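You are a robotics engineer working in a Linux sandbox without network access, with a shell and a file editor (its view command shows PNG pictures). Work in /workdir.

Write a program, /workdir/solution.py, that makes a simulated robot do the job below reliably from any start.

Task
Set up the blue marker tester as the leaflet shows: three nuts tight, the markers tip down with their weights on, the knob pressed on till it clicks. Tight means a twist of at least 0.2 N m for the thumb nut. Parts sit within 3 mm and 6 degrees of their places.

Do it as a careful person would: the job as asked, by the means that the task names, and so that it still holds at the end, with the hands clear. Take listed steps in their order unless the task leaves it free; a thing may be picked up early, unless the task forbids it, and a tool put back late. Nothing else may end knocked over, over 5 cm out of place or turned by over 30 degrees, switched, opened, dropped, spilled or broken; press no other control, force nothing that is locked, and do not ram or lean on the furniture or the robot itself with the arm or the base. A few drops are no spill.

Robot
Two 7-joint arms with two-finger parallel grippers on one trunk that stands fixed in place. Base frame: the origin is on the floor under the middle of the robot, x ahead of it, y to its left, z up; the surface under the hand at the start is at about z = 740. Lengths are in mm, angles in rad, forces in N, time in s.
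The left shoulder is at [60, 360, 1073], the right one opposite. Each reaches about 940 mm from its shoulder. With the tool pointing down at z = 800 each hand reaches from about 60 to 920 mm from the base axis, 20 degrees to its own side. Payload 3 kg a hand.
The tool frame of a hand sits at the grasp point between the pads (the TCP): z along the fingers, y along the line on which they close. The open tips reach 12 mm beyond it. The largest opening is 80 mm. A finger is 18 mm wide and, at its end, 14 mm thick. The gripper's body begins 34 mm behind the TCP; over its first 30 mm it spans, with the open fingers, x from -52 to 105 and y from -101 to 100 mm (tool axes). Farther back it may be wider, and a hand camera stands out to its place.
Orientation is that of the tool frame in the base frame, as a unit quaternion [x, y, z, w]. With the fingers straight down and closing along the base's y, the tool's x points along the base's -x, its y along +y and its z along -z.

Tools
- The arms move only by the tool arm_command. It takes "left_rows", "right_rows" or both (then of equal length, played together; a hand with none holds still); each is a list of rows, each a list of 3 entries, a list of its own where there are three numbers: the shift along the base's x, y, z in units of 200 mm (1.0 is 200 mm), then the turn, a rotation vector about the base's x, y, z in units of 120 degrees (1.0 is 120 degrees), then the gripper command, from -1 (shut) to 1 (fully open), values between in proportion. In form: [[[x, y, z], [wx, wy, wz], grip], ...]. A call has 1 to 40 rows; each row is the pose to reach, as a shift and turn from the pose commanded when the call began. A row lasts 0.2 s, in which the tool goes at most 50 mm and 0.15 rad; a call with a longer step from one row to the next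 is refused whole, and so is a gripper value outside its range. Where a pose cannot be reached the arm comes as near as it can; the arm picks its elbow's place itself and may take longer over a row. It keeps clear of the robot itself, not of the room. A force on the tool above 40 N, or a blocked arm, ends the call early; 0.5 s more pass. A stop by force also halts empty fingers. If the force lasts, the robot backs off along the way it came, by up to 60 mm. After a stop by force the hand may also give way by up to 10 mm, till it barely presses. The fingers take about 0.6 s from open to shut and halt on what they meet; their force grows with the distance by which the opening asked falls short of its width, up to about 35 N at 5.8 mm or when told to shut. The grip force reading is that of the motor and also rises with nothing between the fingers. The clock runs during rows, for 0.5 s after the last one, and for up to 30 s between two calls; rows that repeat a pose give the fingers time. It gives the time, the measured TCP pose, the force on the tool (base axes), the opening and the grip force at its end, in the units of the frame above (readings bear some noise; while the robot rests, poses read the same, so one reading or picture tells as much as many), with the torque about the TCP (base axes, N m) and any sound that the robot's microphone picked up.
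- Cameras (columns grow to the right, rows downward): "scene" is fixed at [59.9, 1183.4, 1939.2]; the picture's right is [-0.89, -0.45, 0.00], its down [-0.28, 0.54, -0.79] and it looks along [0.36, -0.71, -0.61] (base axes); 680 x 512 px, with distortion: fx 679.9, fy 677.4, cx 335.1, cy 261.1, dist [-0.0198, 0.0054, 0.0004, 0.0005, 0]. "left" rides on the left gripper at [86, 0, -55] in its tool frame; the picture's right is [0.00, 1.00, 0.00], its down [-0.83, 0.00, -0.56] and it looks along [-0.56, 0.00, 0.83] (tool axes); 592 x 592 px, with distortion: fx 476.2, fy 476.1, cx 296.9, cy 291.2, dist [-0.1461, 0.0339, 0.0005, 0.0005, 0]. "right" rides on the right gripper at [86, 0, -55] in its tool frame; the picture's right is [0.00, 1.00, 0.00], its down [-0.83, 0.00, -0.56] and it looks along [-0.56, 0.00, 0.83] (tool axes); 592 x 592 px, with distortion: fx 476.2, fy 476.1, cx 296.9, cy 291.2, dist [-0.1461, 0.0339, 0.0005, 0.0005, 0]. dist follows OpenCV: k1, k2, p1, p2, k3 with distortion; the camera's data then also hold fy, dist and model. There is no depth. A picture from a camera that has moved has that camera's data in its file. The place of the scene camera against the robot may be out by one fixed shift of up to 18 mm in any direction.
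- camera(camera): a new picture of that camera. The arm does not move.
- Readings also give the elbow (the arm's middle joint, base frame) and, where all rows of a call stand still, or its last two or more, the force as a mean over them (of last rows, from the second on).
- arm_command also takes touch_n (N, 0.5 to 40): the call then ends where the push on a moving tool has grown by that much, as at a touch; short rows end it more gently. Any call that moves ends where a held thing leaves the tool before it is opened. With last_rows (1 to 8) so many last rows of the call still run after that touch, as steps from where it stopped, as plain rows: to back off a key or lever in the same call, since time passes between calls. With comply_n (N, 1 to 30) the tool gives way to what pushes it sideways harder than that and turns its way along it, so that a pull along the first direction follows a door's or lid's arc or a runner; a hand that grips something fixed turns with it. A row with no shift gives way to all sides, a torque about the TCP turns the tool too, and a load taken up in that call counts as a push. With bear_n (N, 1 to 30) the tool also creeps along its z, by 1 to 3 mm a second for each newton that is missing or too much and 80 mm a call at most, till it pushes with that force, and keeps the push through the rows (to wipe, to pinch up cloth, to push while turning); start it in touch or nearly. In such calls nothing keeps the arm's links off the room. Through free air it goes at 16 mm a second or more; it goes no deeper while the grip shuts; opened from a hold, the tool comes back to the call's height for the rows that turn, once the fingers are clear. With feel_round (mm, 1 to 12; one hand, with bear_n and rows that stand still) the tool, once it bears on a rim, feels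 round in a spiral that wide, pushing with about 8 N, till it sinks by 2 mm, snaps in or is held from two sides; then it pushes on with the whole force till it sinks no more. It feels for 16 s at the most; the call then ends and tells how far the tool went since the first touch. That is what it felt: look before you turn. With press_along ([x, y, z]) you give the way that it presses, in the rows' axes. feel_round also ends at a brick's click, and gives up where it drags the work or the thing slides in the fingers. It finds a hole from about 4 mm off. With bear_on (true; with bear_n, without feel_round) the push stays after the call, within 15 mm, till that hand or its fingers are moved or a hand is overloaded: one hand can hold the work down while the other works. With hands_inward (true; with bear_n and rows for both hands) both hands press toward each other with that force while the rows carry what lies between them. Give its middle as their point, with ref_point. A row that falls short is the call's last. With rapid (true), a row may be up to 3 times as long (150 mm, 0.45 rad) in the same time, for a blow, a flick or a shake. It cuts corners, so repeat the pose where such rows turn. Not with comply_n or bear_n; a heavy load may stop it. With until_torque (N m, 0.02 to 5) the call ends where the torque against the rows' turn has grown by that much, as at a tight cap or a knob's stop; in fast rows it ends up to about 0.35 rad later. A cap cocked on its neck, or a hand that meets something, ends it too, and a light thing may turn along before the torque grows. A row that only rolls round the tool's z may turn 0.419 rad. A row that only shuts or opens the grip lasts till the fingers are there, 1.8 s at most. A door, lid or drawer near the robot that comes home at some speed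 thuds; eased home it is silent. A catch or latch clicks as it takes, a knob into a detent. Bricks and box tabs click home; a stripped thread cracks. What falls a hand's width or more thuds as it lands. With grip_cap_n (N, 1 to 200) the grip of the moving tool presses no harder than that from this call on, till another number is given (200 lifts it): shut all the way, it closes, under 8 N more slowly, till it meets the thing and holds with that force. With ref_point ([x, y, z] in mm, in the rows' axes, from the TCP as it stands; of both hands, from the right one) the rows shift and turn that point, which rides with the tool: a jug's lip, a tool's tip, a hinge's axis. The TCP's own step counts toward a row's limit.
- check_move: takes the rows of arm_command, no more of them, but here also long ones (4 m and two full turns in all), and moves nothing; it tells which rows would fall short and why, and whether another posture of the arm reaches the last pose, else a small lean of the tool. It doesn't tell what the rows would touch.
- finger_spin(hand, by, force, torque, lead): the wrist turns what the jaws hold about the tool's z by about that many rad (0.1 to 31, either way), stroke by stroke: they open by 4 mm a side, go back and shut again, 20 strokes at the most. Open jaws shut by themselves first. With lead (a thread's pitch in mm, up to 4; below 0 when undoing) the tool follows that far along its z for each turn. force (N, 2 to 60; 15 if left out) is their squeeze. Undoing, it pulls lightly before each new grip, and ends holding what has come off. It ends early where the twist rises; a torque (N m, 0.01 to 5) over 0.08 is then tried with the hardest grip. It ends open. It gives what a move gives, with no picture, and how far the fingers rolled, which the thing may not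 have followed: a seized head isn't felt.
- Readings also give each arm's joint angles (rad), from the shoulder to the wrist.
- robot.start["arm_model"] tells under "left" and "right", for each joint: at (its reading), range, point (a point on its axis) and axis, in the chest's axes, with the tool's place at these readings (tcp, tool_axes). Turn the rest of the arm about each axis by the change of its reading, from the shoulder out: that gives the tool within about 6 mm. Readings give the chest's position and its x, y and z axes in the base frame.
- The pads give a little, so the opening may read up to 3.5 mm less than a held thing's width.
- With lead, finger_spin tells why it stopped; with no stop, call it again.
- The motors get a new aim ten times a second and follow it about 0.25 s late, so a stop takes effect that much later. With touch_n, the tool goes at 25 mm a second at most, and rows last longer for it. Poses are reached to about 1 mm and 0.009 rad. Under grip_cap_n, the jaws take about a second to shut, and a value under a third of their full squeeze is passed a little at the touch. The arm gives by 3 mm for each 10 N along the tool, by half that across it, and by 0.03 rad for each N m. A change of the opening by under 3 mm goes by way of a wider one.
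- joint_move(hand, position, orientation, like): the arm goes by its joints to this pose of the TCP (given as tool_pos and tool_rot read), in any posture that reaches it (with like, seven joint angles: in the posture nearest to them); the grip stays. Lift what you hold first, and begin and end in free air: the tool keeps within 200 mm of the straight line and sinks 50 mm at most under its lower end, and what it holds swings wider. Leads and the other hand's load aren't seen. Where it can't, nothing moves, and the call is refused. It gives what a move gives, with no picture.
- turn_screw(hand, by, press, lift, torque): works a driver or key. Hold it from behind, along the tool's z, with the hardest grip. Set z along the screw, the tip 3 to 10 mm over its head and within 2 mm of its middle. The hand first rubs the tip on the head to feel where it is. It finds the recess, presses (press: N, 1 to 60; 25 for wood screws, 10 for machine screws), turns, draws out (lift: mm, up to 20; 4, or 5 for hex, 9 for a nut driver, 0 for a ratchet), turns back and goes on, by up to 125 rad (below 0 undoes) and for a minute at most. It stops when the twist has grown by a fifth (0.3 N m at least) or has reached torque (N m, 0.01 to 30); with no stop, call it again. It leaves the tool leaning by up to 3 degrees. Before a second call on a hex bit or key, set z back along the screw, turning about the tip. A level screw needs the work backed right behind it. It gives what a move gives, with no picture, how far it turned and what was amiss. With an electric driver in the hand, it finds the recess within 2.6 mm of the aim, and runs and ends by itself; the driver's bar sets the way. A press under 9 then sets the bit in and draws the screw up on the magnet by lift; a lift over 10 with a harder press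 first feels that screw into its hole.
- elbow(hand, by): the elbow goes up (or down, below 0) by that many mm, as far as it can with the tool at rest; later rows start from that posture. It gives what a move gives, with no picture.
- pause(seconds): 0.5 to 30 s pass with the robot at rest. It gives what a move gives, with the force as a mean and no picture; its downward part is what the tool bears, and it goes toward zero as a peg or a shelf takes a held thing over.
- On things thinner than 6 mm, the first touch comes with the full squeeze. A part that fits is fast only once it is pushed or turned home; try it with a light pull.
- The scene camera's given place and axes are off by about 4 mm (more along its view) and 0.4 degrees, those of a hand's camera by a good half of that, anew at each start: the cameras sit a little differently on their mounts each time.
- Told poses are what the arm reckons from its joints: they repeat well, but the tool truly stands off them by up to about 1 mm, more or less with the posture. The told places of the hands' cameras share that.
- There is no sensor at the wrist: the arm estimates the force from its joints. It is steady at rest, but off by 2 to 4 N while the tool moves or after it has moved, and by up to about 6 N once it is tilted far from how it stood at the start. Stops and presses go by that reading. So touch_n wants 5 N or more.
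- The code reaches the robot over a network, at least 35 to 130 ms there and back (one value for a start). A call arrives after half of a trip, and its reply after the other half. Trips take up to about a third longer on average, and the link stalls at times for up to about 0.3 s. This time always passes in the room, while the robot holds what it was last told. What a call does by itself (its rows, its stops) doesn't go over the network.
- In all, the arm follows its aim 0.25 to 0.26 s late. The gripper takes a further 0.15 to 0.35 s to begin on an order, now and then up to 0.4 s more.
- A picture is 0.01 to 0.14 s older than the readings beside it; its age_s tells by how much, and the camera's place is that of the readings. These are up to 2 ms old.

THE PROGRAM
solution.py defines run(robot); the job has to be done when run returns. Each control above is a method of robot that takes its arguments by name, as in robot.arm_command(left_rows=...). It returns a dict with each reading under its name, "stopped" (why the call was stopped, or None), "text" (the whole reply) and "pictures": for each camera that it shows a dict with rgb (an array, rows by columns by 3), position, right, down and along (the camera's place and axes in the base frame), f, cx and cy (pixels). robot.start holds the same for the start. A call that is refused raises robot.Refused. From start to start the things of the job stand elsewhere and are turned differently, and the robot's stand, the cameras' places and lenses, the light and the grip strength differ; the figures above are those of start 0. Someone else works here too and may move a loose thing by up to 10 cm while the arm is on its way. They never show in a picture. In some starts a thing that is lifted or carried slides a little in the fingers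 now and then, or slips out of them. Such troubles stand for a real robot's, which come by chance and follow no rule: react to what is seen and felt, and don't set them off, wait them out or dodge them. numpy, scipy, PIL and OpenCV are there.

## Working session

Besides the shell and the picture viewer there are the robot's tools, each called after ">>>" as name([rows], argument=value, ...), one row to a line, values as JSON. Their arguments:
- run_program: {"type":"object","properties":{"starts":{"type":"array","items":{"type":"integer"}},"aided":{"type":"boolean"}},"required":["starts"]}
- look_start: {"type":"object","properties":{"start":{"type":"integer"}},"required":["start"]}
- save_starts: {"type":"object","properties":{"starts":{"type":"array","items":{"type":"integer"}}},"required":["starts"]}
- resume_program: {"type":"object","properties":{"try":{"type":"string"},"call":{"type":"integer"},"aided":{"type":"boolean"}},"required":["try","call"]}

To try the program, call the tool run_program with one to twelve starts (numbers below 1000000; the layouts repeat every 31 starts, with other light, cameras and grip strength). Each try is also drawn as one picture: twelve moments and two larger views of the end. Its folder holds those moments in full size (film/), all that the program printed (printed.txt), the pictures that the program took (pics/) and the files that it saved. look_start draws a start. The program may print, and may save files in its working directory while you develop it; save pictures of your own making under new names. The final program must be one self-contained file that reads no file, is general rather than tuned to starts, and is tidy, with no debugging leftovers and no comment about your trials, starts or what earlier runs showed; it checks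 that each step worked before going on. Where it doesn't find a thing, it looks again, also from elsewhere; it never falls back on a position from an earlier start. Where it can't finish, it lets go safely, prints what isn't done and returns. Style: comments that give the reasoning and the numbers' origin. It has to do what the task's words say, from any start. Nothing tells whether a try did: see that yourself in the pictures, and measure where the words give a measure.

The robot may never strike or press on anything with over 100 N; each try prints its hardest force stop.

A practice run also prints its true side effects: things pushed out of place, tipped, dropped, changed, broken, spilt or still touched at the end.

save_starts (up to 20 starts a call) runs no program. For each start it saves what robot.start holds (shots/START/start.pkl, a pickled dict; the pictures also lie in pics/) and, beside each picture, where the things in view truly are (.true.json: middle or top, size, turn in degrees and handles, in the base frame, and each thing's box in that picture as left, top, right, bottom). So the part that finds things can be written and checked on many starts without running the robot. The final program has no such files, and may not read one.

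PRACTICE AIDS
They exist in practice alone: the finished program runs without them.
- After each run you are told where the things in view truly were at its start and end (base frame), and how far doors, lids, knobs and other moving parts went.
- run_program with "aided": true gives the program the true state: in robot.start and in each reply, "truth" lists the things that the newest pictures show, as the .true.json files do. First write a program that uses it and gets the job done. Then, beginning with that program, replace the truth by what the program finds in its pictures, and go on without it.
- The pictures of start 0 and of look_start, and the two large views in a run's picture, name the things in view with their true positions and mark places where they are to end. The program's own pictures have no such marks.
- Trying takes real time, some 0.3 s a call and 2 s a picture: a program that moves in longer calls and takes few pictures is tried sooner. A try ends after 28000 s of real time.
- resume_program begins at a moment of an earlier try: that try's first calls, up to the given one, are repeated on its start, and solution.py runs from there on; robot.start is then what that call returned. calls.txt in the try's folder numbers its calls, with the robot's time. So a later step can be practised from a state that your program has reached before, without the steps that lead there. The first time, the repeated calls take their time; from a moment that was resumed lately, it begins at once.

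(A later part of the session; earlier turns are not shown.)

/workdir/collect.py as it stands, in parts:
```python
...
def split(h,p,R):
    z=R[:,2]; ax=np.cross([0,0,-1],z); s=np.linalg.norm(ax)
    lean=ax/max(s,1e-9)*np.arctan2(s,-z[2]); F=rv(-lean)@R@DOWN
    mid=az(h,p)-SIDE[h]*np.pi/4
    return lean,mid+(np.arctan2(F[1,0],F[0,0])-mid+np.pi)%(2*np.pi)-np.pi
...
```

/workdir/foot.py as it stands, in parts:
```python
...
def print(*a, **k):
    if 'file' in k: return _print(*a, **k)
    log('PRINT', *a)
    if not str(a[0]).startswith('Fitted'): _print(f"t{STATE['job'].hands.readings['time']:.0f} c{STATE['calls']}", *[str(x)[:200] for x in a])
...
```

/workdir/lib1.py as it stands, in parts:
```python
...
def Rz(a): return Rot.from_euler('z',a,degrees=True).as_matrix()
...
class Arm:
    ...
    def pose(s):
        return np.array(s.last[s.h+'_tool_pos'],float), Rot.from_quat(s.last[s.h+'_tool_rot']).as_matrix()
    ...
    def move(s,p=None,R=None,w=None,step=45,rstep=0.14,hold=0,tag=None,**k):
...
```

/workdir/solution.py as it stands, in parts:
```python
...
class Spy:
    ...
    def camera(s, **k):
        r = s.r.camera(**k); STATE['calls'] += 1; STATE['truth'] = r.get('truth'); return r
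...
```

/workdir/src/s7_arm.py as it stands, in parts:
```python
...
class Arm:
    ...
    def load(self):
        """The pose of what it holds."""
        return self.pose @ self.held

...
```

```bash
cd /workdir; ls -la --time-style=full-iso runs/021_start2/ solution.py | cut -c30-; grep -v "^      \." runs/021_start2/log.txt | grep -v "picture:\|refit\|^    [a-z]\|before" | cut -c1-190 | tail -n +80 | awk '!(/short/ && s++%2)' | grep -v "drift\|STEP\|Fitted" | head -130
```

```text
30 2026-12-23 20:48:32.791699636 +0000 solution.py



 4096 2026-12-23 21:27:22.719984637 +0000 .
 4096 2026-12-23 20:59:03.451932097 +0000 ..
14533 1970-01-01 00:00:00.000000000 +0000 calls.txt
 4096 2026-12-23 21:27:22.319984624 +0000 film
34054 1970-01-01 00:00:00.000000000 +0000 film.png
89991 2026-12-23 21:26:35.518652518 +0000 log.txt
12288 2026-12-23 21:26:31.986840946 +0000 pics
  144 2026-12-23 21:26:35.518652518 +0000 printed.txt
12984 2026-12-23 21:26:35.535983178 +0000 shots.pkl
00930 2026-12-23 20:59:03.458293216 +0000 solution.py
[ 404.1 c226] ASIDE bush
[ 404.1 c226] TAKE bush [ 438.  -326.7  765. ] T0.0 right price 0.5 pitch 0 at [0.  0.  7.8] open 42 pick [ 438.  -326.7  772.8] lean 0 yaw 52 place [ 496.  -112.   762.8] lean 0 yaw 75
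[ 408.3 c228] examine: bush was [ 438.  -326.7  765. ] T0.0 seen [ 439.  -326.3  765. ] T0.0 err [-0.   0.7 -0. ] trueT0 (0.2s)
[ 425.7 c239] examine: bush was [ 496.7 -111.8  755. ] T0.0 seen [ 496.4 -112.   755. ] T0.0 err [ 0.4 -0.  -0. ] trueT0 (0.2s)
[ 425.7 c239] TAKE bar [ 457.  -334.9  745. ] T0.0 right price 1.6 pitch 0 at [0.  0.  8.8] open 50 pick [ 457.  -334.9  753.8] lean 0 yaw 113 place [ 742.  -239.7  863.8] lean 0 yaw 90
[ 428.0 c241] examine: bar was [ 457.  -334.9  745. ] T0.0 seen [ 458.1 -334.2  745. ] T0.0 err [ 0.1 -0.2 -0. ] trueT0 (0.1s)
[ 438.5 c248] look_past_load: held [ 0.1 -0.   9.9] load [ 742.6 -238.8  893.1] T0.3 err [ 0.6  1.2 -0.9] trueT0 (0.2s)
[ 438.5 c248] sight: goal [ 742.2 -238.8  855. ] mouth [ 742.2 -238.8  870. ] (0.1s)
[ 442.0 c250] short: False [-0.   0.1 -0.4] (0.0s)
[ 446.4 c254] examine: bar was [ 742.  -239.7  855. ] T0.0 seen [ 742.6 -239.4  855.2] T0.4 err [-0.4  0.6  0.2] trueT0 (0.1s)
[ 446.4 c254] TAKE nut [ 542.1 -173.5  747.5] T0.0 right price 0.7 pitch -3 at [0.  0.  9.3] open 40 pick [ 542.1 -173.5  756.8] lean 3 yaw 37 place [ 742.2 -151.7  883.8] lean 3 yaw 60
[ 448.9 c256] examine: nut was [ 542.1 -173.5  747.5] T0.0 seen [ 542.1 -173.6  747.5] T0.0 (no truth) (0.2s)
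[ 458.6 c263] look_past_load: held [0.3 0.  9.5] load [ 742.  -151.4  896. ] T1.2 (no truth) (0.1s)
[ 458.6 c263] sight: goal [ 742.  -151.3  867.5] mouth [ 742.  -151.3  870. ] (0.1s)
[ 461.6 c265] short: False [ 0.1 -0.1  0.4] (0.0s)
[ 466.1 c269] examine: nut was [ 742.2 -151.7  874.5] T0.0 seen [ 741.8 -151.6  875. ] T0.4 (no truth) (0.1s)
[ 466.1 c269] plan_strokes: right [ 742.2 -151.7  875.3] T180.0 225.0 (0.1s)
[ 470.0 c271] examine: nut was [ 742.2 -151.7  874.5] T0.0 seen [ 742.4 -151.4  874.7] T0.8 (no truth) (0.1s)
[ 642.2 c338] examine: nut was [ 742.2 -151.7  867.5] T0.0 seen [ 742.2 -151.2  867.4] T1.0 (no truth) (0.1s)
[ 642.2 c338] TAKE nut [ 493.5 -193.9  747.5] T0.0 right price 0.7 pitch -3 at [0.  0.  9.3] open 40 pick [ 493.5 -193.9  756.8] lean 3 yaw 67 place [ 741.9 -327.7  883.8] lean 3 yaw 45
[ 646.1 c340] examine: nut was [ 493.5 -193.9  747.5] T0.0 seen [ 493.4 -194.2  747.5] T0.0 err [-0.6 -0.2  0.5] trueT0 (0.2s)
[ 656.2 c347] look_past_load: held [0.5 0.  9.2] load [ 742.2 -327.6  896. ] T1.3 err [0.2 0.4 0. ] trueT0 (0.1s)
[ 656.2 c347] sight: goal [ 742.2 -327.1  867.3] mouth [ 742.2 -327.1  869.8] (0.1s)
[ 658.9 c349] short: False [-0.1 -0.3  0.9] (0.0s)
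[ 663.5 c353] examine: nut was [ 741.9 -327.7  874.5] T0.0 seen [ 742.  -327.7  875. ] T0.4 err [-0.   0.3  0. ] trueT0 (0.1s)
[ 663.5 c353] plan_strokes: right [ 741.9 -327.7  875.3] T180.0 225.0 (0.0s)
[ 667.5 c355] examine: nut was [ 741.9 -327.7  874.5] T0.0 seen [ 742.3 -327.4  874.5] T0.9 err [ 0.3  0.6 -0.5] trueT0 (0.1s)
[ 832.5 c416] PRINT Looking again: the right nut doesn't get tight.
[ 858.7 c437] take_stock: 
[ 858.7 c437] urgent: [] (1.7s)
[ 858.7 c437] plan_strokes: right [ 741.9 -327.7  875.3] T180.0 225.0 (0.0s)
[ 873.5 c440] examine: nut was [ 741.6 -327.6  867.1] T0.3 seen [ 742.2 -327.1  867.1] T0.7 err [0.2 0.9 0.1] trueT0 (0.1s)
[ 978.1 c481] examine: nut was [ 741.9 -327.7  867.5] T0.0 seen [ 742.5 -327.   867.4] T0.4 err [0.5 1.  0.4] trueT0 (0.1s)
[ 978.1 c481] TAKE bush [ 496.4 -112.   755. ] T0.0 right price 0.9 pitch 0 at [ 0.  0. 15.] open 42 pick [ 496.4 -112.   770. ] lean 0 yaw 75 place [ 742.1 -199.7  874. ] lean 0 yaw 60
[ 981.3 c483] examine: bush was [ 496.4 -112.   755. ] T0.0 seen [ 496.3 -112.   755. ] T0.0 err [ 0.3  0.  -0. ] trueT0 (0.2s)
[ 991.6 c490] look_past_load: held [-0.3  0.  14.7] load [ 742.  -200.5  893.6] T0.3 err [-0.   0.5 -0.4] trueT1 (0.1s)
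[ 991.6 c490] sight: goal [ 741.8 -199.4  859.1] mouth [ 742.3 -199.6  860.1] (0.1s)
[ 995.0 c492] short: False [0.9 0.1 0.2] (0.0s)
[ 999.8 c496] examine: bush was [ 742.1 -199.7  859. ] T0.0 seen [ 742.  -199.5  859.3] T0.7 err [0.  0.5 0.3] trueT0 (0.1s)
[ 999.8 c496] TAKE bush [609.1 -11.4 765. ] T0.0 right price 0.9 pitch 0 at [ 0.  0. 15.] open 42 pick [609.1 -11.4 780. ] lean 0 yaw 75 place [ 742.  -239.7  874. ] lean 0 yaw 67
[1003.0 c498] examine: bush was [609.1 -11.4 765. ] T0.0 seen [608.8 -10.9 765. ] T0.0 err [-0.2  1.1 -0. ] trueT0 (0.2s)
[1014.0 c505] look_past_load: held [ 0.7  0.  15.1] load [ 741.7 -240.2  892.2] T0.3 err [-0.3  0.8  0.2] trueT0 (0.1s)
[1014.0 c505] sight: goal [ 742.2 -239.   859.2] mouth [ 742.5 -239.3  860.2] (0.1s)
[1017.4 c507] short: False [-0.   0.1 -0.1] (0.0s)
[1022.4 c511] examine: bush was [ 742.  -239.7  859. ] T0.0 seen [ 741.9 -239.6  859.2] T0.7 err [-0.1  0.4  0.2] trueT0 (0.1s)
[1022.4 c511] TAKE bush [617.4 112.3 755. ] T0.0 right price 0.9 pitch 0 at [ 0.  0. 15.] open 42 pick [617.4 112.3 770. ] lean 0 yaw 83 place [ 741.9 -279.7  874. ] lean 0 yaw 67
[1026.4 c513] examine: bush was [617.4 112.3 755. ] T0.0 seen [617.4 112.5 755. ] T0.0 err [ 0.4  0.5 -0. ] trueT0 (0.2s)
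[1037.4 c520] look_past_load: held [ 0.2  0.  14.6] load [ 742.2 -279.7  892.6] T0.5 err [ 0.2  0.3 -0.4] trueT1 (0.2s)
[1037.4 c520] sight: goal [ 742.1 -279.3  859.1] mouth [ 742.4 -279.6  860.1] (0.2s)
[1040.2 c522] short: True [ 0.2 -0.2 14.3] (0.0s)
[1041.5 c524] look_past_load: held [ 0.1  0.  14.7] load [ 743.  -279.7  892.7] T0.3 err [-0.   0.3  0.7] trueT1 (0.2s)
[1041.5 c524] sight: goal [ 742.3 -279.1  859.1] mouth [ 742.8 -279.3  860.1] (0.2s)
[1045.2 c526] short: False [ 0.2 -0.5  0.2] (0.0s)
[1049.7 c530] examine: bush was [ 741.9 -279.7  859. ] T0.0 seen [ 741.8 -279.5  859.3] T1.0 err [-0.2 -0.5  0.3] trueT0 (0.1s)
[1049.7 c530] TAKE blackmarker [783.9 -32.8 820. ] T1.1 right price 0.1 pitch -3 at [ 0.   0.  37.3] open 30 pick [783.8 -33.6 857.2] lean 4 yaw 82 place [ 742.1 -199.7  899.3] lean 3 yaw 60
[1052.7 c532] examine: marker was [783.9 -32.8 820. ] T1.1 seen [784.3 -31.4 820. ] T1.6 err [0.3 1.6 0. ] trueT1 (0.1s)
[1065.1 c539] look_past_load: held [ 1.9  0.1 36.8] load [ 741.6 -199.2  958.1] T1.4 err [0.6 1.8 1.1] trueT1 (0.2s)
[1065.1 c539] sight: goal [ 741.7 -199.7  862. ] mouth [ 741.9 -199.5  874. ] (0.1s)
[1071.1 c541] short: False [0.1 0.5 0.4] (0.0s)
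[1075.8 c545] examine: marker was [ 742.1 -199.7  862. ] T0.0 seen [ 742.  -199.7  860.7] T0.3 err [ 0.   0.3 -1.3] trueT0 (0.2s)
[1075.8 c545] TAKE bluemarker [783.4 -78.8 820. ] T1.1 right price 0.0 pitch 0 at [ 0.   0.  36.8] open 30 pick [783.5 -79.5 856.8] lean 1 yaw 104 place [ 742.  -239.7  898.8] lean 0 yaw 52
[1078.2 c547] examine: marker was [783.4 -78.8 820. ] T1.1 seen [783.3 -77.6 820. ] T1.3 err [0.3 1.4 0. ] trueT1 (0.1s)
[1090.6 c554] look_past_load: held [-0.1 -0.  36.3] load [ 742.3 -240.   958.1] T1.5 err [1.3 1.  1.1] trueT0 (0.1s)
[1090.6 c554] sight: goal [ 742.1 -239.5  862. ] mouth [ 742.2 -239.6  874. ] (0.1s)
[1096.3 c556] short: False [0.8 1.  0.7] (0.0s)
[1101.2 c560] examine: marker was [ 742.  -239.7  862. ] T0.0 seen [ 741.9 -240.   859.5] T0.6 err [-0.1  1.  -2.5] trueT1 (0.1s)
[1101.2 c560] TAKE redmarker [782.7  15.  820. ] T1.2 right price 0.3 pitch -6 at [ 0.   0.  37.7] open 30 pick [781.9  14.8 857.7] lean 7 yaw 29 place [ 741.9 -279.7  899.7] lean 6 yaw 52
[1103.5 c562] examine: marker was [782.7  15.  820. ] T1.2 seen [785.1  15.2 820. ] T1.7 err [1.1 1.2 0. ] trueT0 (0.1s)
[1116.1 c569] look_past_load: held [ 3.6  0.1 37.2] load [ 741.8 -279.9  958.9] T3.6 err [0.8 1.1 0.9] trueT2 (0.1s)
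[1116.1 c569] sight: goal [ 741.8 -279.5  862. ] mouth [ 741.6 -279.6  874. ] (0.1s)
[1117.4 c571] look_past_load: held [ 3.6  0.1 37.5] load [ 742.3 -279.5  957.5] T0.9 err [0.3 1.5 1.5] trueT1 (0.2s)
[1117.4 c571] sight: goal [ 741.9 -279.5  862.1] mouth [ 741.8 -279.4  874.1] (0.1s)
[1123.1 c573] short: False [-0.3 -0.   0.5] (0.0s)
[1128.0 c577] examine: marker was [ 741.9 -279.7  862. ] T0.0 seen [ 741.9 -280.1  859.2] T1.0 err [-0.1  0.9 -2.8] trueT2 (0.1s)
[1128.0 c577] TAKE weight [ 544.9 -376.1  754. ] T0.0 right price 1.0 pitch 0 at [0.  0.  4.8] open 40 pick [ 544.9 -376.1  758.8] lean 0 yaw 45 place [ 742.1 -199.7  932.8] lean 0 yaw 60
[1130.4 c579] examine: weight was [ 544.9 -376.1  754. ] T0.0 seen [ 546.1 -375.6  754. ] T0.0 err [0.1 0.4 0. ] trueT0 (0.2s)
[1141.7 c586] look_past_load: held [-0.4  0.   4.9] load [ 743.  -199.6  960.6] T0.4 err [-0.   1.4 -0.4] trueT0 (0.2s)
[1141.7 c586] sight: goal [ 741.8 -199.2  927.9] mouth [ 741.8 -200.1  927.9] (0.1s)
[1145.1 c588] short: False [ 0.3  0.7 -0.2] (0.0s)
[1149.9 c592] examine: weight was [ 742.1 -199.7  928. ] T0.0 seen [ 740.9 -200.4  927.1] T0.6 err [-0.1  0.6 -0.9] trueT1 (0.1s)
[1149.9 c592] TAKE weight [ 426.1 -129.2  754. ] T0.0 right price 1.0 pitch 0 at [ 0.   0.  -0.2] open 40 pick [ 426.1 -129.2  753.8] lean 0 yaw 75 place [ 742.  -239.7  927.8] lean 0 yaw 60
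[1153.8 c594] examine: weight was [ 426.1 -129.2  754. ] T0.0 seen [ 425.9 -128.5  754. ] T0.0 err [-0.1  0.5  0. ] trueT0 (0.2s)
[1165.3 c601] look_past_load: held [-0.2  0.  -0.2] load [ 742.6 -239.7  960.4] T0.2 err [0.6 1.3 0.4] trueT1 (0.1s)
[1165.3 c601] sight: goal [ 742.  -239.2  928.1] mouth [ 741.  -242.3  928.1] (0.1s)
[1168.4 c603] short: False [ 1.4  0.6 -0.3] (0.0s)
[1173.5 c607] examine: weight was [ 742.  -239.7  928. ] T0.0 seen [ 744.4 -241.1  927.7] T1.4 err [ 0.4  0.9 -0.3] trueT2 (0.1s)
[1173.5 c607] TAKE weight [511.6 -12.  754. ] T0.0 right price 1.0 pitch 0 at [0.  0.  4.8] open 40 pick [511.6 -12.  758.8] lean 0 yaw 83 place [ 741.9 -279.7  932.8] lean 0 yaw 60
[1177.5 c609] examine: weight was [511.6 -12.  754. ] T0.0 seen [511.4 -11.3 754. ] T0.0 err [-0.6  0.7 -0. ] trueT0 (0.3s)
[1189.7 c616] look_past_load: held [0.5 0.  4.3] load [ 741.1 -279.9  960.4] T0.2 err [0.1 1.1 0.4] trueT0 (0.1s)
[1189.7 c616] sight: goal [ 741.9 -279.2  928.1] mouth [ 742.1 -279.   928.1] (0.1s)
[1192.3 c618] short: True [ 1.  -0.  12.2] (0.0s)
[1193.9 c620] look_past_load: held [0.6 0.  4.3] load [ 741.3 -278.7  960.7] T0.2 err [ 0.3  1.3 -0.3] trueT0 (0.1s)
[1193.9 c620] sight: goal [ 742.1 -279.2  928.1] mouth [ 743.  -279.6  928.1] (0.1s)
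[1197.0 c622] short: False [-0.1  0.5 -0.6] (0.0s)
[1202.1 c626] examine: weight was [ 741.9 -279.7  928. ] T0.0 seen [ 740.9 -280.2  926.2] T1.0 err [ 0.9  0.8 -1.8] trueT2 (0.1s)
[1207.4 c629] PRINT The tester is set up.
```

```bash
cd /workdir; grep "^      \." runs/021_start2/log.txt | awk '{c=substr($3,2)+0} (c>=186&&c<=196)||(c>=284&&c<=294)||(c>=365&&c<=385)||(c>=442&&c<=452)' | cut -c7-200
```

```text
. 331.9 c186 r n5 {'until_torque': 0.3} p[699.3, -240.2, 825.3] F[-3.3, -1.8, 1.6] T[0.01, -0.06, -0.16] w25.5 e1275  
. 334.1 c187 r n6  p[700.4, -240.4, 825.0] F[2.3, -0.7, 0.6] T[0.25, 0.14, -0.05] w36.2 e1262  
. 335.2 c188 r n1  p[700.8, -239.7, 825.4] F[1.9, 0.5, 0.7] T[0.23, 0.08, 0.01] w26.4 e1262  
. 336.6 c189 r n5 {'until_torque': 0.3} p[700.1, -240.2, 825.2] F[1.6, 1.2, 1.0] T[-0.06, 0.22, -0.24] w25.5 e1271 stopped in row 3 (right hand): the torque grew by the amount asked; the command
. 338.7 c190 r n5  p[700.2, -241.1, 825.7] F[1.3, 0.2, 0.2] T[-0.17, 0.31, -0.01] w36.5 e1264  
. 339.7 c191 r n1  p[700.9, -239.9, 825.8] F[4.2, 3.9, -0.9] T[-0.22, 0.09, 0.0] w26.4 e1263  
. 341.4 c192 r n17 {'until_torque': 0.3} p[700.0, -239.2, 825.7] F[-0.3, 0.1, 3.4] T[-0.08, 0.2, -0.07] w25.5 e1266 stopped in row 4 (right hand): the torque grew by the amount asked; the comman
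. 342.5 c193 r n1  p[700.0, -239.2, 825.7] F[1.5, -0.4, 2.0] T[-0.11, 0.39, 0.0] w36.5 e1266  
. 343.8 c194 r n4  p[700.1, -239.8, 845.1] F[1.5, -0.5, 1.3] T[-0.07, 0.23, 0.1] w36.5 e1276  
. 345.8 c195 r n7  p[702.2, -242.9, 883.3] F[0.8, -0.5, 0.5] T[-0.04, 0.02, -0.03] w36.5 e1292  
. 499.5 c284 r n1  p[742.4, -151.3, 874.9] F[1.7, 1.1, -0.2] T[-0.27, 0.07, -0.03] w26.1 e1236  
. 502.2 c285 r n11 {'until_torque': 0.3} p[741.9, -151.2, 873.6] F[-0.5, 0.8, 2.1] T[0.09, -0.01, -0.09] w26.1 e1252  
. 505.4 c286 r n12  p[742.2, -151.5, 874.6] F[1.0, -1.1, 1.5] T[0.1, 0.12, -0.12] w36.0 e1237  
. 506.5 c287 r n1  p[742.2, -151.4, 874.6] F[0.3, -0.7, 1.4] T[0.08, 0.07, -0.17] w25.5 e1237  
. 509.2 c288 r n11 {'until_torque': 0.3} p[741.7, -151.2, 873.4] F[1.3, 0.3, 0.6] T[0.13, 0.28, 0.05] w25.5 e1252  
. 512.4 c289 r n12  p[742.6, -151.8, 874.9] F[0.5, 0.1, 0.6] T[-0.1, 0.25, -0.09] w36.5 e1236  
. 513.5 c290 r n1  p[742.5, -151.3, 875.0] F[0.2, 1.8, 0.7] T[-0.25, 0.23, -0.11] w26.1 e1236  
. 516.3 c291 r n11 {'until_torque': 0.3} p[741.5, -150.6, 873.8] F[-4.5, -0.3, 1.7] T[-0.06, 0.0, -0.22] w25.5 e1252  
. 519.6 c292 r n12  p[742.3, -151.7, 874.8] F[-0.3, -0.3, -0.6] T[-0.19, 0.0, -0.13] w36.5 e1236  
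. 520.8 c293 r n1  p[742.3, -151.2, 874.8] F[0.3, 0.4, -0.7] T[-0.17, 0.07, -0.13] w26.4 e1236  
. 523.5 c294 r n11 {'until_torque': 0.3} p[741.6, -150.6, 873.7] F[-1.8, 1.4, 0.8] T[-0.11, 0.08, 0.03] w25.5 e1251  
. 688.2 c365 r n1  p[742.6, -327.1, 875.5] F[0.3, 0.4, 1.3] T[-0.18, 0.05, -0.12] w26.4 e1264  
. 691.0 c366 r n11 {'until_torque': 0.3} p[742.1, -327.2, 874.5] F[-0.9, 2.3, 1.7] T[-0.04, 0.04, -0.09] w26.4 e1275  
. 694.1 c367 r n12  p[742.5, -327.5, 875.1] F[0.0, 0.8, 0.7] T[-0.02, 0.15, -0.11] w36.5 e1265  
. 695.2 c368 r n1  p[742.5, -327.1, 875.1] F[0.2, 0.4, 0.7] T[0.0, 0.28, -0.06] w25.8 e1264  
. 698.0 c369 r n11 {'until_torque': 0.3} p[742.2, -327.0, 874.2] F[-1.6, 1.5, 0.7] T[-0.05, -0.16, 0.02] w25.5 e1275  
. 701.1 c370 r n12  p[742.5, -327.6, 874.8] F[1.2, 1.6, 0.7] T[-0.15, 0.05, -0.06] w36.2 e1265  
. 702.1 c371 r n1  p[742.5, -327.3, 874.9] F[1.4, 1.2, 0.4] T[-0.08, 0.05, -0.06] w26.1 e1265  
. 704.9 c372 r n11 {'until_torque': 0.3} p[741.7, -326.1, 873.3] F[-3.0, 2.3, -0.1] T[-0.05, -0.15, -0.17] w25.5 e1276  
. 708.2 c373 r n12  p[742.2, -327.5, 875.6] F[0.8, -0.1, 0.3] T[-0.01, 0.05, -0.13] w36.5 e1265  
. 709.7 c374 r n1  p[742.2, -327.5, 875.6] F[0.7, -0.8, 0.1] T[0.06, 0.09, -0.15] w26.4 e1265  
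. 712.5 c375 r n11 {'until_torque': 0.3} p[741.8, -326.8, 874.2] F[-2.0, -0.3, 1.3] T[-0.18, 0.09, -0.19] w25.5 e1276  
. 715.9 c376 r n12  p[742.4, -327.3, 875.2] F[0.9, -0.3, 0.0] T[-0.1, 0.08, -0.34] w36.5 e1266  
. 717.1 c377 r n1  p[742.4, -327.5, 875.1] F[1.5, 0.0, -0.1] T[-0.09, 0.14, -0.32] w26.4 e1266  
. 719.8 c378 r n11 {'until_torque': 0.3} p[742.1, -327.5, 873.7] F[0.6, -0.3, 0.7] T[0.07, 0.2, -0.1] w25.5 e1276  
. 723.1 c379 r n12  p[742.3, -327.9, 875.4] F[-0.7, 0.7, 2.2] T[-0.12, 0.12, -0.2] w36.5 e1266  
. 725.0 c380 r n1  p[742.5, -327.6, 874.6] F[-0.7, 0.6, 1.8] T[-0.11, 0.14, -0.14] w26.1 e1265  
. 727.8 c381 r n11 {'until_torque': 0.3} p[741.8, -326.8, 873.6] F[-2.0, 1.6, 0.1] T[-0.05, 0.07, -0.11] w25.5 e1276  
. 731.7 c382 r n12  p[742.6, -327.0, 874.7] F[0.8, -0.2, 0.2] T[-0.13, 0.13, -0.09] w36.5 e1265  
. 732.8 c383 r n1  p[742.3, -327.5, 874.7] F[-0.4, -1.2, -0.5] T[-0.19, 0.1, -0.08] w26.1 e1265  
. 735.5 c384 r n11 {'until_torque': 0.3} p[742.0, -327.1, 873.5] F[-1.7, 0.8, 0.0] T[-0.1, -0.01, -0.06] w25.5 e1276  
. 738.9 c385 r n12  p[742.9, -327.2, 875.2] F[0.3, 0.5, 1.6] T[-0.23, 0.1, -0.16] w36.5 e1265  
. 875.5 c442 r n2  p[742.2, -326.7, 903.5] F[0.9, 0.9, 1.3] T[-0.27, -0.01, -0.14] w36.8 e1241  
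. 877.6 c443 r n8 {'touch_n': 8} p[742.3, -327.2, 875.3] F[-0.3, -1.2, 1.3] T[-0.19, -0.08, -0.12] w36.8 e1227  
. 878.6 c444 r n1  p[742.2, -327.3, 875.3] F[-0.1, -0.8, 1.5] T[-0.23, -0.04, -0.08] w25.8 e1227  
. 880.4 c445 r n11 {'until_torque': 0.3} p[742.1, -327.3, 875.3] F[0.6, 0.0, -0.1] T[0.03, -0.07, -0.22] w25.8 e1258 stopped in row 6 (right hand): the torque grew by the amount asked; the comma
. 882.5 c446 r n7  p[742.3, -327.2, 876.1] F[0.4, 0.1, 1.2] T[-0.13, 0.11, -0.18] w36.8 e1228  
. 883.8 c447 r n1  p[742.4, -327.2, 876.1] F[-0.8, -0.7, 2.3] T[-0.09, 0.09, -0.13] w25.8 e1228  
. 893.0 c448 r n40 {'until_torque': 0.3} p[742.3, -327.3, 875.1] F[0.6, 0.4, 0.7] T[-0.33, -0.05, -0.14] w25.5 e1271 stopped in row 34 (right hand): the torque grew by the amount asked; the comm
. 896.0 c449 r n10  p[742.0, -327.1, 875.2] F[0.5, -0.2, 1.1] T[-0.05, 0.01, -0.07] w36.5 e1229  
. 897.1 c450 r n1  p[742.0, -327.1, 875.3] F[-0.2, -1.3, 2.3] T[-0.13, 0.11, 0.06] w25.5 e1229  
. 907.2 c451 r n40 {'until_torque': 0.3} p[742.3, -327.5, 874.8] F[-1.1, -0.8, 0.3] T[-0.13, -0.16, 0.14] w26.4 e1275  
. 908.0 c452 r n1 {'until_torque': 0.3} p[742.3, -327.5, 874.8] F[-1.2, -0.3, 1.0] T[-0.15, -0.09, 0.0] w26.4 e1274  
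```

```bash
cd /workdir; grep "^      \." runs/021_start2/log.txt | python -c "
import sys,re
prev=None
for l in sys.stdin:
    m=re.search(r'c(\d+) . n(\d+).* T\[(.*?)\] w([\d.]+)',l); c=int(m[1]); tz=float(m[3].split(',')[2])
    if 'until' in l:
        st=re.search(r'stopped in row (\d+)',l)
        print(f'c{c} n{m[2]} {prev:.2f}->{tz:.2f}', 'STOP'+st[1] if st else '', end=' | ')
    prev=tz
"; echo; grep -h "spin\|^0\.[0-9] " runs/020_start14/printed.txt runs/01[5-9]*/printed.txt | cut -c1-330 | head -30; python - <<'E'
import pickle,glob
for n in range(0,31,3):
    S=pickle.load(open(f'/workdir/shots/{n}/start.pkl','rb'))
    if n==0: print(S['text'][:1500]); print([k for k in S])
E
```

```text
c117 n5 0.07->-0.06  | c120 n5 -0.04->-0.10  | c123 n5 -0.05->-0.25  | c126 n5 -0.03->-0.07  | c129 n5 0.07->0.12  | c132 n5 -0.04->-0.01  | c135 n5 -0.06->-0.01  | c138 n5 -0.09->-0.02  | c141 n5 -0.01->-0.04  | c144 n5 0.02->-0.17  | c147 n5 -0.10->0.03  | c150 n5 -0.08->-0.14  | c153 n5 -0.03->0.00  | c156 n5 -0.04->0.04  | c159 n5 -0.15->-0.15  | c162 n5 0.01->-0.11  | c165 n5 -0.11->-0.16  | c168 n5 -0.06->-0.12  | c171 n5 -0.18->-0.33  | c174 n5 -0.02->-0.07  | c177 n5 -0.21->-0.15  | c180 n5 -0.25->-0.17  | c183 n5 -0.12->-0.11  | c186 n5 -0.09->-0.16  | c189 n5 0.01->-0.24 STOP3 | c192 n17 0.00->-0.07 STOP4 | c276 n11 0.05->-0.12  | c279 n11 -0.07->-0.16  | c282 n11 0.06->-0.17  | c285 n11 -0.03->-0.09  | c288 n11 -0.17->0.05  | c291 n11 -0.11->-0.22  | c294 n11 -0.13->0.03  | c297 n11 -0.16->-0.31  | c300 n11 0.05->-0.10  | c303 n11 -0.22->-0.25  | c306 n11 -0.05->-0.13  | c309 n11 -0.08->-0.02  | c312 n11 0.00->-0.12  | c315 n30 -0.10->-0.10  | c318 n30 -0.03->-0.09 STOP3 | c321 n40 -0.09->0.03 STOP8 | c324 n40 0.10->0.21  | c325 n1 0.21->0.03  | c328 n11 0.04->0.01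  | c331 n30 -0.17->0.01 STOP21 | c334 n40 -0.06->0.15 STOP2 | c360 n11 -0.06->-0.07  | c363 n11 -0.05->-0.23  | c366 n11 -0.12->-0.09  | c369 n11 -0.06->0.02  | c372 n11 -0.06->-0.17  | c375 n11 -0.15->-0.19  | c378 n11 -0.32->-0.10  | c381 n11 -0.14->-0.11  | c384 n11 -0.08->-0.06  | c387 n11 -0.24->-0.15  | c390 n11 -0.25->-0.22  | c393 n11 -0.17->0.01  | c396 n11 -0.01->-0.07  | c399 n11 -0.21->-0.03  | c402 n11 -0.09->0.00  | c405 n11 -0.07->-0.01  | c408 n11 -0.10->-0.14 STOP2 | c411 n40 0.10->0.09  | c412 n1 0.09->-0.03  | c415 n30 -0.09->0.06  | c445 n11 -0.08->-0.22 STOP6 | c448 n40 -0.13->-0.14 STOP34 | c451 n40 0.06->0.14  | c452 n1 0.14->0.00  | c455 n11 -0.03->-0.14 STOP11 | c458 n40 -0.22->0.11 STOP8 | c461 n40 0.12->0.13  | c462 n1 0.13->0.06  | c465 n11 -0.06->0.05  | c468 n11 -0.04->0.09  | c471 n11 -0.16->-0.08  | c474 n30 -0.10->-0.07 STOP3 | c477 n40 -0.04->-0.03 STOP3 | 
0.3 45.0 [-0.2, -0.4, -0.19] 
0.4 40.6 [-0.16, -0.05, -0.01] 
0.5 0.5 [-0.24, 0.0, 0.28] 
0.6 0.7 [-0.14, -0.17, 0.47] 
0.7 0.7 [-0.1, -0.08, 0.39] 
0.9 0.8 [-0.01, -0.27, 0.31] 
spin: t438.5 p[742.1, -277.8, 872.2] F[0.8, 0.6, -0.1] T[-0.07, 0.04, 0.0] w41.5 g0.1 stop=the twist at the wrist rose to the torque asked for ['fingers rolled: 0.384', 'strokes: 2', 'stopped: the twist at the wrist rose to the torque asked for']
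time: 0.0
left_tool_pos: [469.5, 244.9, 1063.1]
left_tool_rot: [0.0, 1.0, 0.0, 0.0]
left_contact_force: [0.0, 0.0, 0.0]
left_torque: [0.0, 0.0, 0.0]
left_grip_width: 80.0
left_finger_force: 0.1
left_joint angles: [0.117, -0.363, 0.148, 2.473, 0.061, 1.03, 0.225]
left_elbow: [23.1, 352.0, 1397.0]
right_tool_pos: [529.8, -257.3, 1060.2]
right_tool_rot: [0.001, 1.0, 0.0, 0.0]
right_contact_force: [0.0, 0.0, 0.0]
right_torque: [0.0, 0.0, 0.0]
right_grip_width: 80.0
right_finger_force: 0.1
right_joint angles: [0.124, -0.185, 0.089, 2.309, 0.019, 1.018, 0.201]
right_elbow: [81.1, -349.9, 1398.9]
chest position: [-0.2, 0.0, 1072.8]
chest axes: [[1.0, 0.0, 0.0], [0.0, 1.0, 0.0], [0.0, 0.0, 1.0]]
['stopped', 'text', 'time', 'left_tool_pos', 'left_tool_rot', 'left_contact_force', 'left_torque', 'left_grip_width', 'left_finger_force', 'left_joint angles', 'left_elbow', 'right_tool_pos', 'right_tool_rot', 'right_contact_force', 'right_torque', 'right_grip_width', 'right_finger_force', 'right_joint angles', 'right_elbow', 'chest position', 'chest axes', 'pictures', 'arm_model']
```

```bash
cd /workdir; sed -n 183,186p runs/021_start2/calls.txt; python - <<'E'
import pickle,os,glob,json
S=pickle.load(open('runs/021_start2/shots.pkl','rb'))['shots']
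for i,s in enumerate(S):
    if s['step'] in (7,8) and i>40: print(i,s['call'],[(t['centre'],t['yaw']) for t in s['truth'] if 'nut' in t['name'] and t['centre'][2]>860])
fs=sorted(glob.glob('runs/021_start2/pics/*.png'),key=os.path.getmtime); t0=os.path.getmtime(fs[0])
calls={int(l.split()[0]):float(l.split()[1]) for l in open('runs/021_start2/calls.txt') if l[0].isdigit()}
print([(os.path.basename(f)[:3],round(os.path.getmtime(f)-t0)) for f in fs[::6]])
print([(s['call'],calls[s['call']]) for s in S[::6]])
E
cat lib1.py > solution.py; cat >> solution.py <<'E'
def run(robot):
    a=Arm(robot,'right'); p0,R0=a.pose(); a.w=36.4
    yaw=lambda: np.degrees(np.arctan2(-a.pose()[1][1,0],-a.pose()[1][0,0]))
    def nut():
        r=robot.camera(camera='right'); return [(t['centre'][2],t['yaw']) for t in r['truth'] if 'nut' in t['name'] and t['centre'][2]>800]
    print('start',yaw(),nut())
    def spin(**k):
        t=a.last['time']; r=robot.finger_spin(hand='right',lead=1.25,**k); a.last=r; a.p,a.R=a.pose(); a.w=r['right_grip_width']
        print(k,f"{r['time']-t:.1f}s yaw {yaw():.0f} z{a.p[2]} w{a.w}",[l for l in r['text'].split('\n') if l.startswith(('fingers','strokes','stopped:','heard'))],nut())
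        a.move(p0,R0,w=36.4,rstep=0.14)
        return r
    for i in range(7):
        if spin(by=0.6)['stopped']: break
    for th in (0.1,0.15,0.2): spin(by=0.6,torque=th)
    def mean(): return np.mean([robot.pause(seconds=0.5)['right_torque'][2] for _ in range(6)]).round(2)
    for k in range(2):
        a.move(w=0); b=mean(); a.move(R=Rz(-40)@a.R,rstep=0.1); print('own',b,mean(),a.last['right_finger_force'],a.last['right_grip_width'],nut())
        a.move(w=36.4); a.move(p0,R0)
    for th in (0.25,0.3,0.4,0.6): spin(by=0.6,torque=th)
    a.move(p0-[0,0,2.5]);a.move(w=0); b=mean(); a.move(R=Rz(-40)@a.R,rstep=0.1); print('own low',b,mean(),a.last['right_finger_force'],a.last['right_grip_width'],nut())
E
(sleep 200; top -b -n 1 | head -15 > /tmp/top.txt) >/dev/null 2>&1 &
```

```text
183 326.7 s arm_command
184 329.2 s arm_command
185 330.4 s arm_command
186 331.9 s arm_command
53 256 []
54 263 []
55 269 []
56 271 []
57 338 []
58 340 []
59 347 [([742.0, -328.0, 896.0], 155.0)]
60 353 [([742.0, -328.0, 875.0], 154.0)]
61 355 [([742.0, -328.0, 875.0], 154.0)]
62 421 [([742.0, -328.0, 867.0], 127.0)]
63 422 [([742.0, -328.0, 867.0], 127.0)]
64 424 [([742.0, -328.0, 867.0], 127.0)]
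65 425 [([742.0, -328.0, 867.0], 127.0)]
66 427 [([742.0, -328.0, 867.0], 127.0)]
67 428 [([742.0, -328.0, 867.0], 127.0)]
68 430 [([742.0, -328.0, 867.0], 127.0)]
69 431 [([742.0, -328.0, 867.0], 127.0)]
70 433 [([742.0, -328.0, 867.0], 127.0)]
71 434 [([742.0, -328.0, 867.0], 127.0)]
72 436 [([742.0, -328.0, 867.0], 127.0)]
73 437 [([742.0, -328.0, 867.0], 127.0)]
74 440 [([742.0, -328.0, 867.0], 127.0)]
75 481 [([742.0, -328.0, 867.0], 123.0)]
[('573', 0), ('097', 0), ('000', 0), ('003', 0), ('049', 0), ('619', 0), ('271', 0), ('472', 0), ('538', 0), ('481', 0), ('281', 0), ('469', 0), ('007', 0), ('643', 0), ('395', 0), ('473', 0), ('671', 0), ('296', 0), ('017', 0)]
[(2, 3.1), (11, 9.7), (22, 64.5), (43, 93.9), (55, 106.5), (64, 117.8), (95, 185.0), (198, 350.6), (228, 408.3), (263, 458.6), (353, 663.6), (427, 847.5), (436, 858.7), (496, 999.8), (524, 1041.6), (554, 1090.7), (579, 1130.5), (609, 1177.5)]
```

>>> resume_program(try="021_start2", call=184, aided=true)

```text
start 2: the program ran to its end; ended at 504 s after 84 calls; force stops 0; side effects: tester nut is still touched; picture: runs/022_start2/film.png
truly, at the start (base frame, mm): thrust ring middle [597.0, -195.0, 745.0], turned -85.0 degrees; test disc middle [724.0, -423.0, 750.0], turned 173.0 degrees; pillar middle [734.0, 15.0, 785.0], turned -91.0 degrees; pillar middle [734.0, -31.0, 785.0], turned -91.0 degrees; bridge bar middle [458.0, -334.0, 745.0], turned 113.0 degrees; guide bush middle [609.0, -12.0, 765.0], turned -49.0 degrees; test marker middle [784.0, -33.0, 820.0], turned -91.0 degrees; load weight middle [426.0, -129.0, 754.0], turned -37.0 degrees; guide bush middle [439.0, -327.0, 765.0], turned 134.0 degrees; test marker middle [783.0, -79.0, 820.0],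 turned -91.0 degrees; load weight middle [512.0, -12.0, 754.0], turned -163.0 degrees; guide bush middle [617.0, 112.0, 755.0], turned 50.0 degrees; test marker middle [783.0, 14.0, 820.0], turned -91.0 degrees; load weight middle [546.0, -376.0, 754.0], turned -8.0 degrees; thumb nut middle [560.0, -304.0, 747.0], turned -150.0 degrees; thumb nut middle [494.0, -194.0, 747.0], turned 170.0 degrees
truly, at the end (base frame, mm): thrust ring middle [700.0, -239.0, 785.0], turned -83.0 degrees; test disc middle [700.0, -239.0, 800.0], turned -165.0 degrees; pillar middle [734.0, 15.0, 785.0], turned -91.0 degrees; pillar middle [734.0, -31.0, 785.0], turned -91.0 degrees; bridge bar middle [458.0, -334.0, 745.0], turned 113.0 degrees; guide bush middle [609.0, -12.0, 765.0], turned -49.0 degrees; test marker middle [784.0, -33.0, 820.0], turned -91.0 degrees; load weight middle [426.0, -129.0, 754.0], turned -37.0 degrees; test marker middle [783.0, -79.0, 820.0], turned -91.0 degrees; load weight middle [512.0, -12.0, 754.0], turned -163.0 degrees; guide bush middle [617.0, 112.0, 755.0], turned 50.0 degrees; test marker middle [783.0, 14.0, 820.0], turned -91.0 degrees; load weight middle [546.0, -376.0, 754.0], turned -8.0 degrees; thumb nut middle [700.0, -240.0, 817.0], turned -159.0 degrees; thumb nut middle [494.0, -194.0, 747.0], turned 170.0 degrees; thumb nut middle [543.0, -174.0, 747.0], turned -33.0 degrees
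start 143.02107781407375 [(818.0, -38.0)]
{'by': 0.6} 6.2s yaw 109 z825.2 w39.4 ['fingers rolled: 0.593', 'strokes: 1'] [(818.0, -72.0)]
{'by': 0.6} 6.0s yaw 109 z824.8 w39.4 ['fingers rolled: 0.593', 'strokes: 1'] [(818.0, -107.0)]
{'by': 0.6} 6.0s yaw 108 z825.0 w40.6 ['fingers rolled: 0.593', 'strokes: 1'] [(817.0, -142.0)]
{'by': 0.6} 19.7s yaw 130 z825.3 w40.3 ['fingers rolled: 0.367', 'strokes: 3', 'stopped: it turns too hard, or the strokes slip, at about 0.47 N m'] [(817.0, -158.0)]
{'by': 0.6, 'torque': 0.1} 13.0s yaw 130 z824.9 w41.5 ['fingers rolled: 0.017', 'strokes: 2', 'stopped: the twist at the wrist rose to the torque asked for'] [(817.0, -158.0)]
{'by': 0.6, 'torque': 0.15} 13.1s yaw 129 z825.1 w41.5 ['fingers rolled: 0.035', 'strokes: 2', 'stopped: the twist at the wrist rose to the torque asked for'] [(817.0, -159.0)]
{'by': 0.6, 'torque': 0.2} 13.4s yaw 110 z824.9 w41.5 ['fingers rolled: 0.593', 'strokes: 2'] [(817.0, -159.0)]
own -0.27 -0.16 23.0 26.1 [(817.0, -159.0)]
own -0.05 -0.11 23.1 26.1 [(817.0, -159.0)]
{'by': 0.6, 'torque': 0.25} 6.6s yaw 109 z825.7 w41.5 ['fingers rolled: 0.593', 'strokes: 1'] [(817.0, -159.0)]
{'by': 0.6, 'torque': 0.3} 6.7s yaw 109 z825.1 w41.5 ['fingers rolled: 0.593', 'strokes: 1'] [(817.0, -159.0)]
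{'by': 0.6, 'torque': 0.4} 6.6s yaw 109 z825.4 w41.5 ['fingers rolled: 0.593', 'strokes: 1'] [(817.0, -159.0)]
{'by': 0.6, 'torque': 0.6} 6.5s yaw 108 z825.2 w41.5 ['fingers rolled: 0.593', 'strokes: 1'] [(817.0, -159.0)]
own low -0.13 -0.18 23.2 26.4 [(817.0, -159.0)]
```

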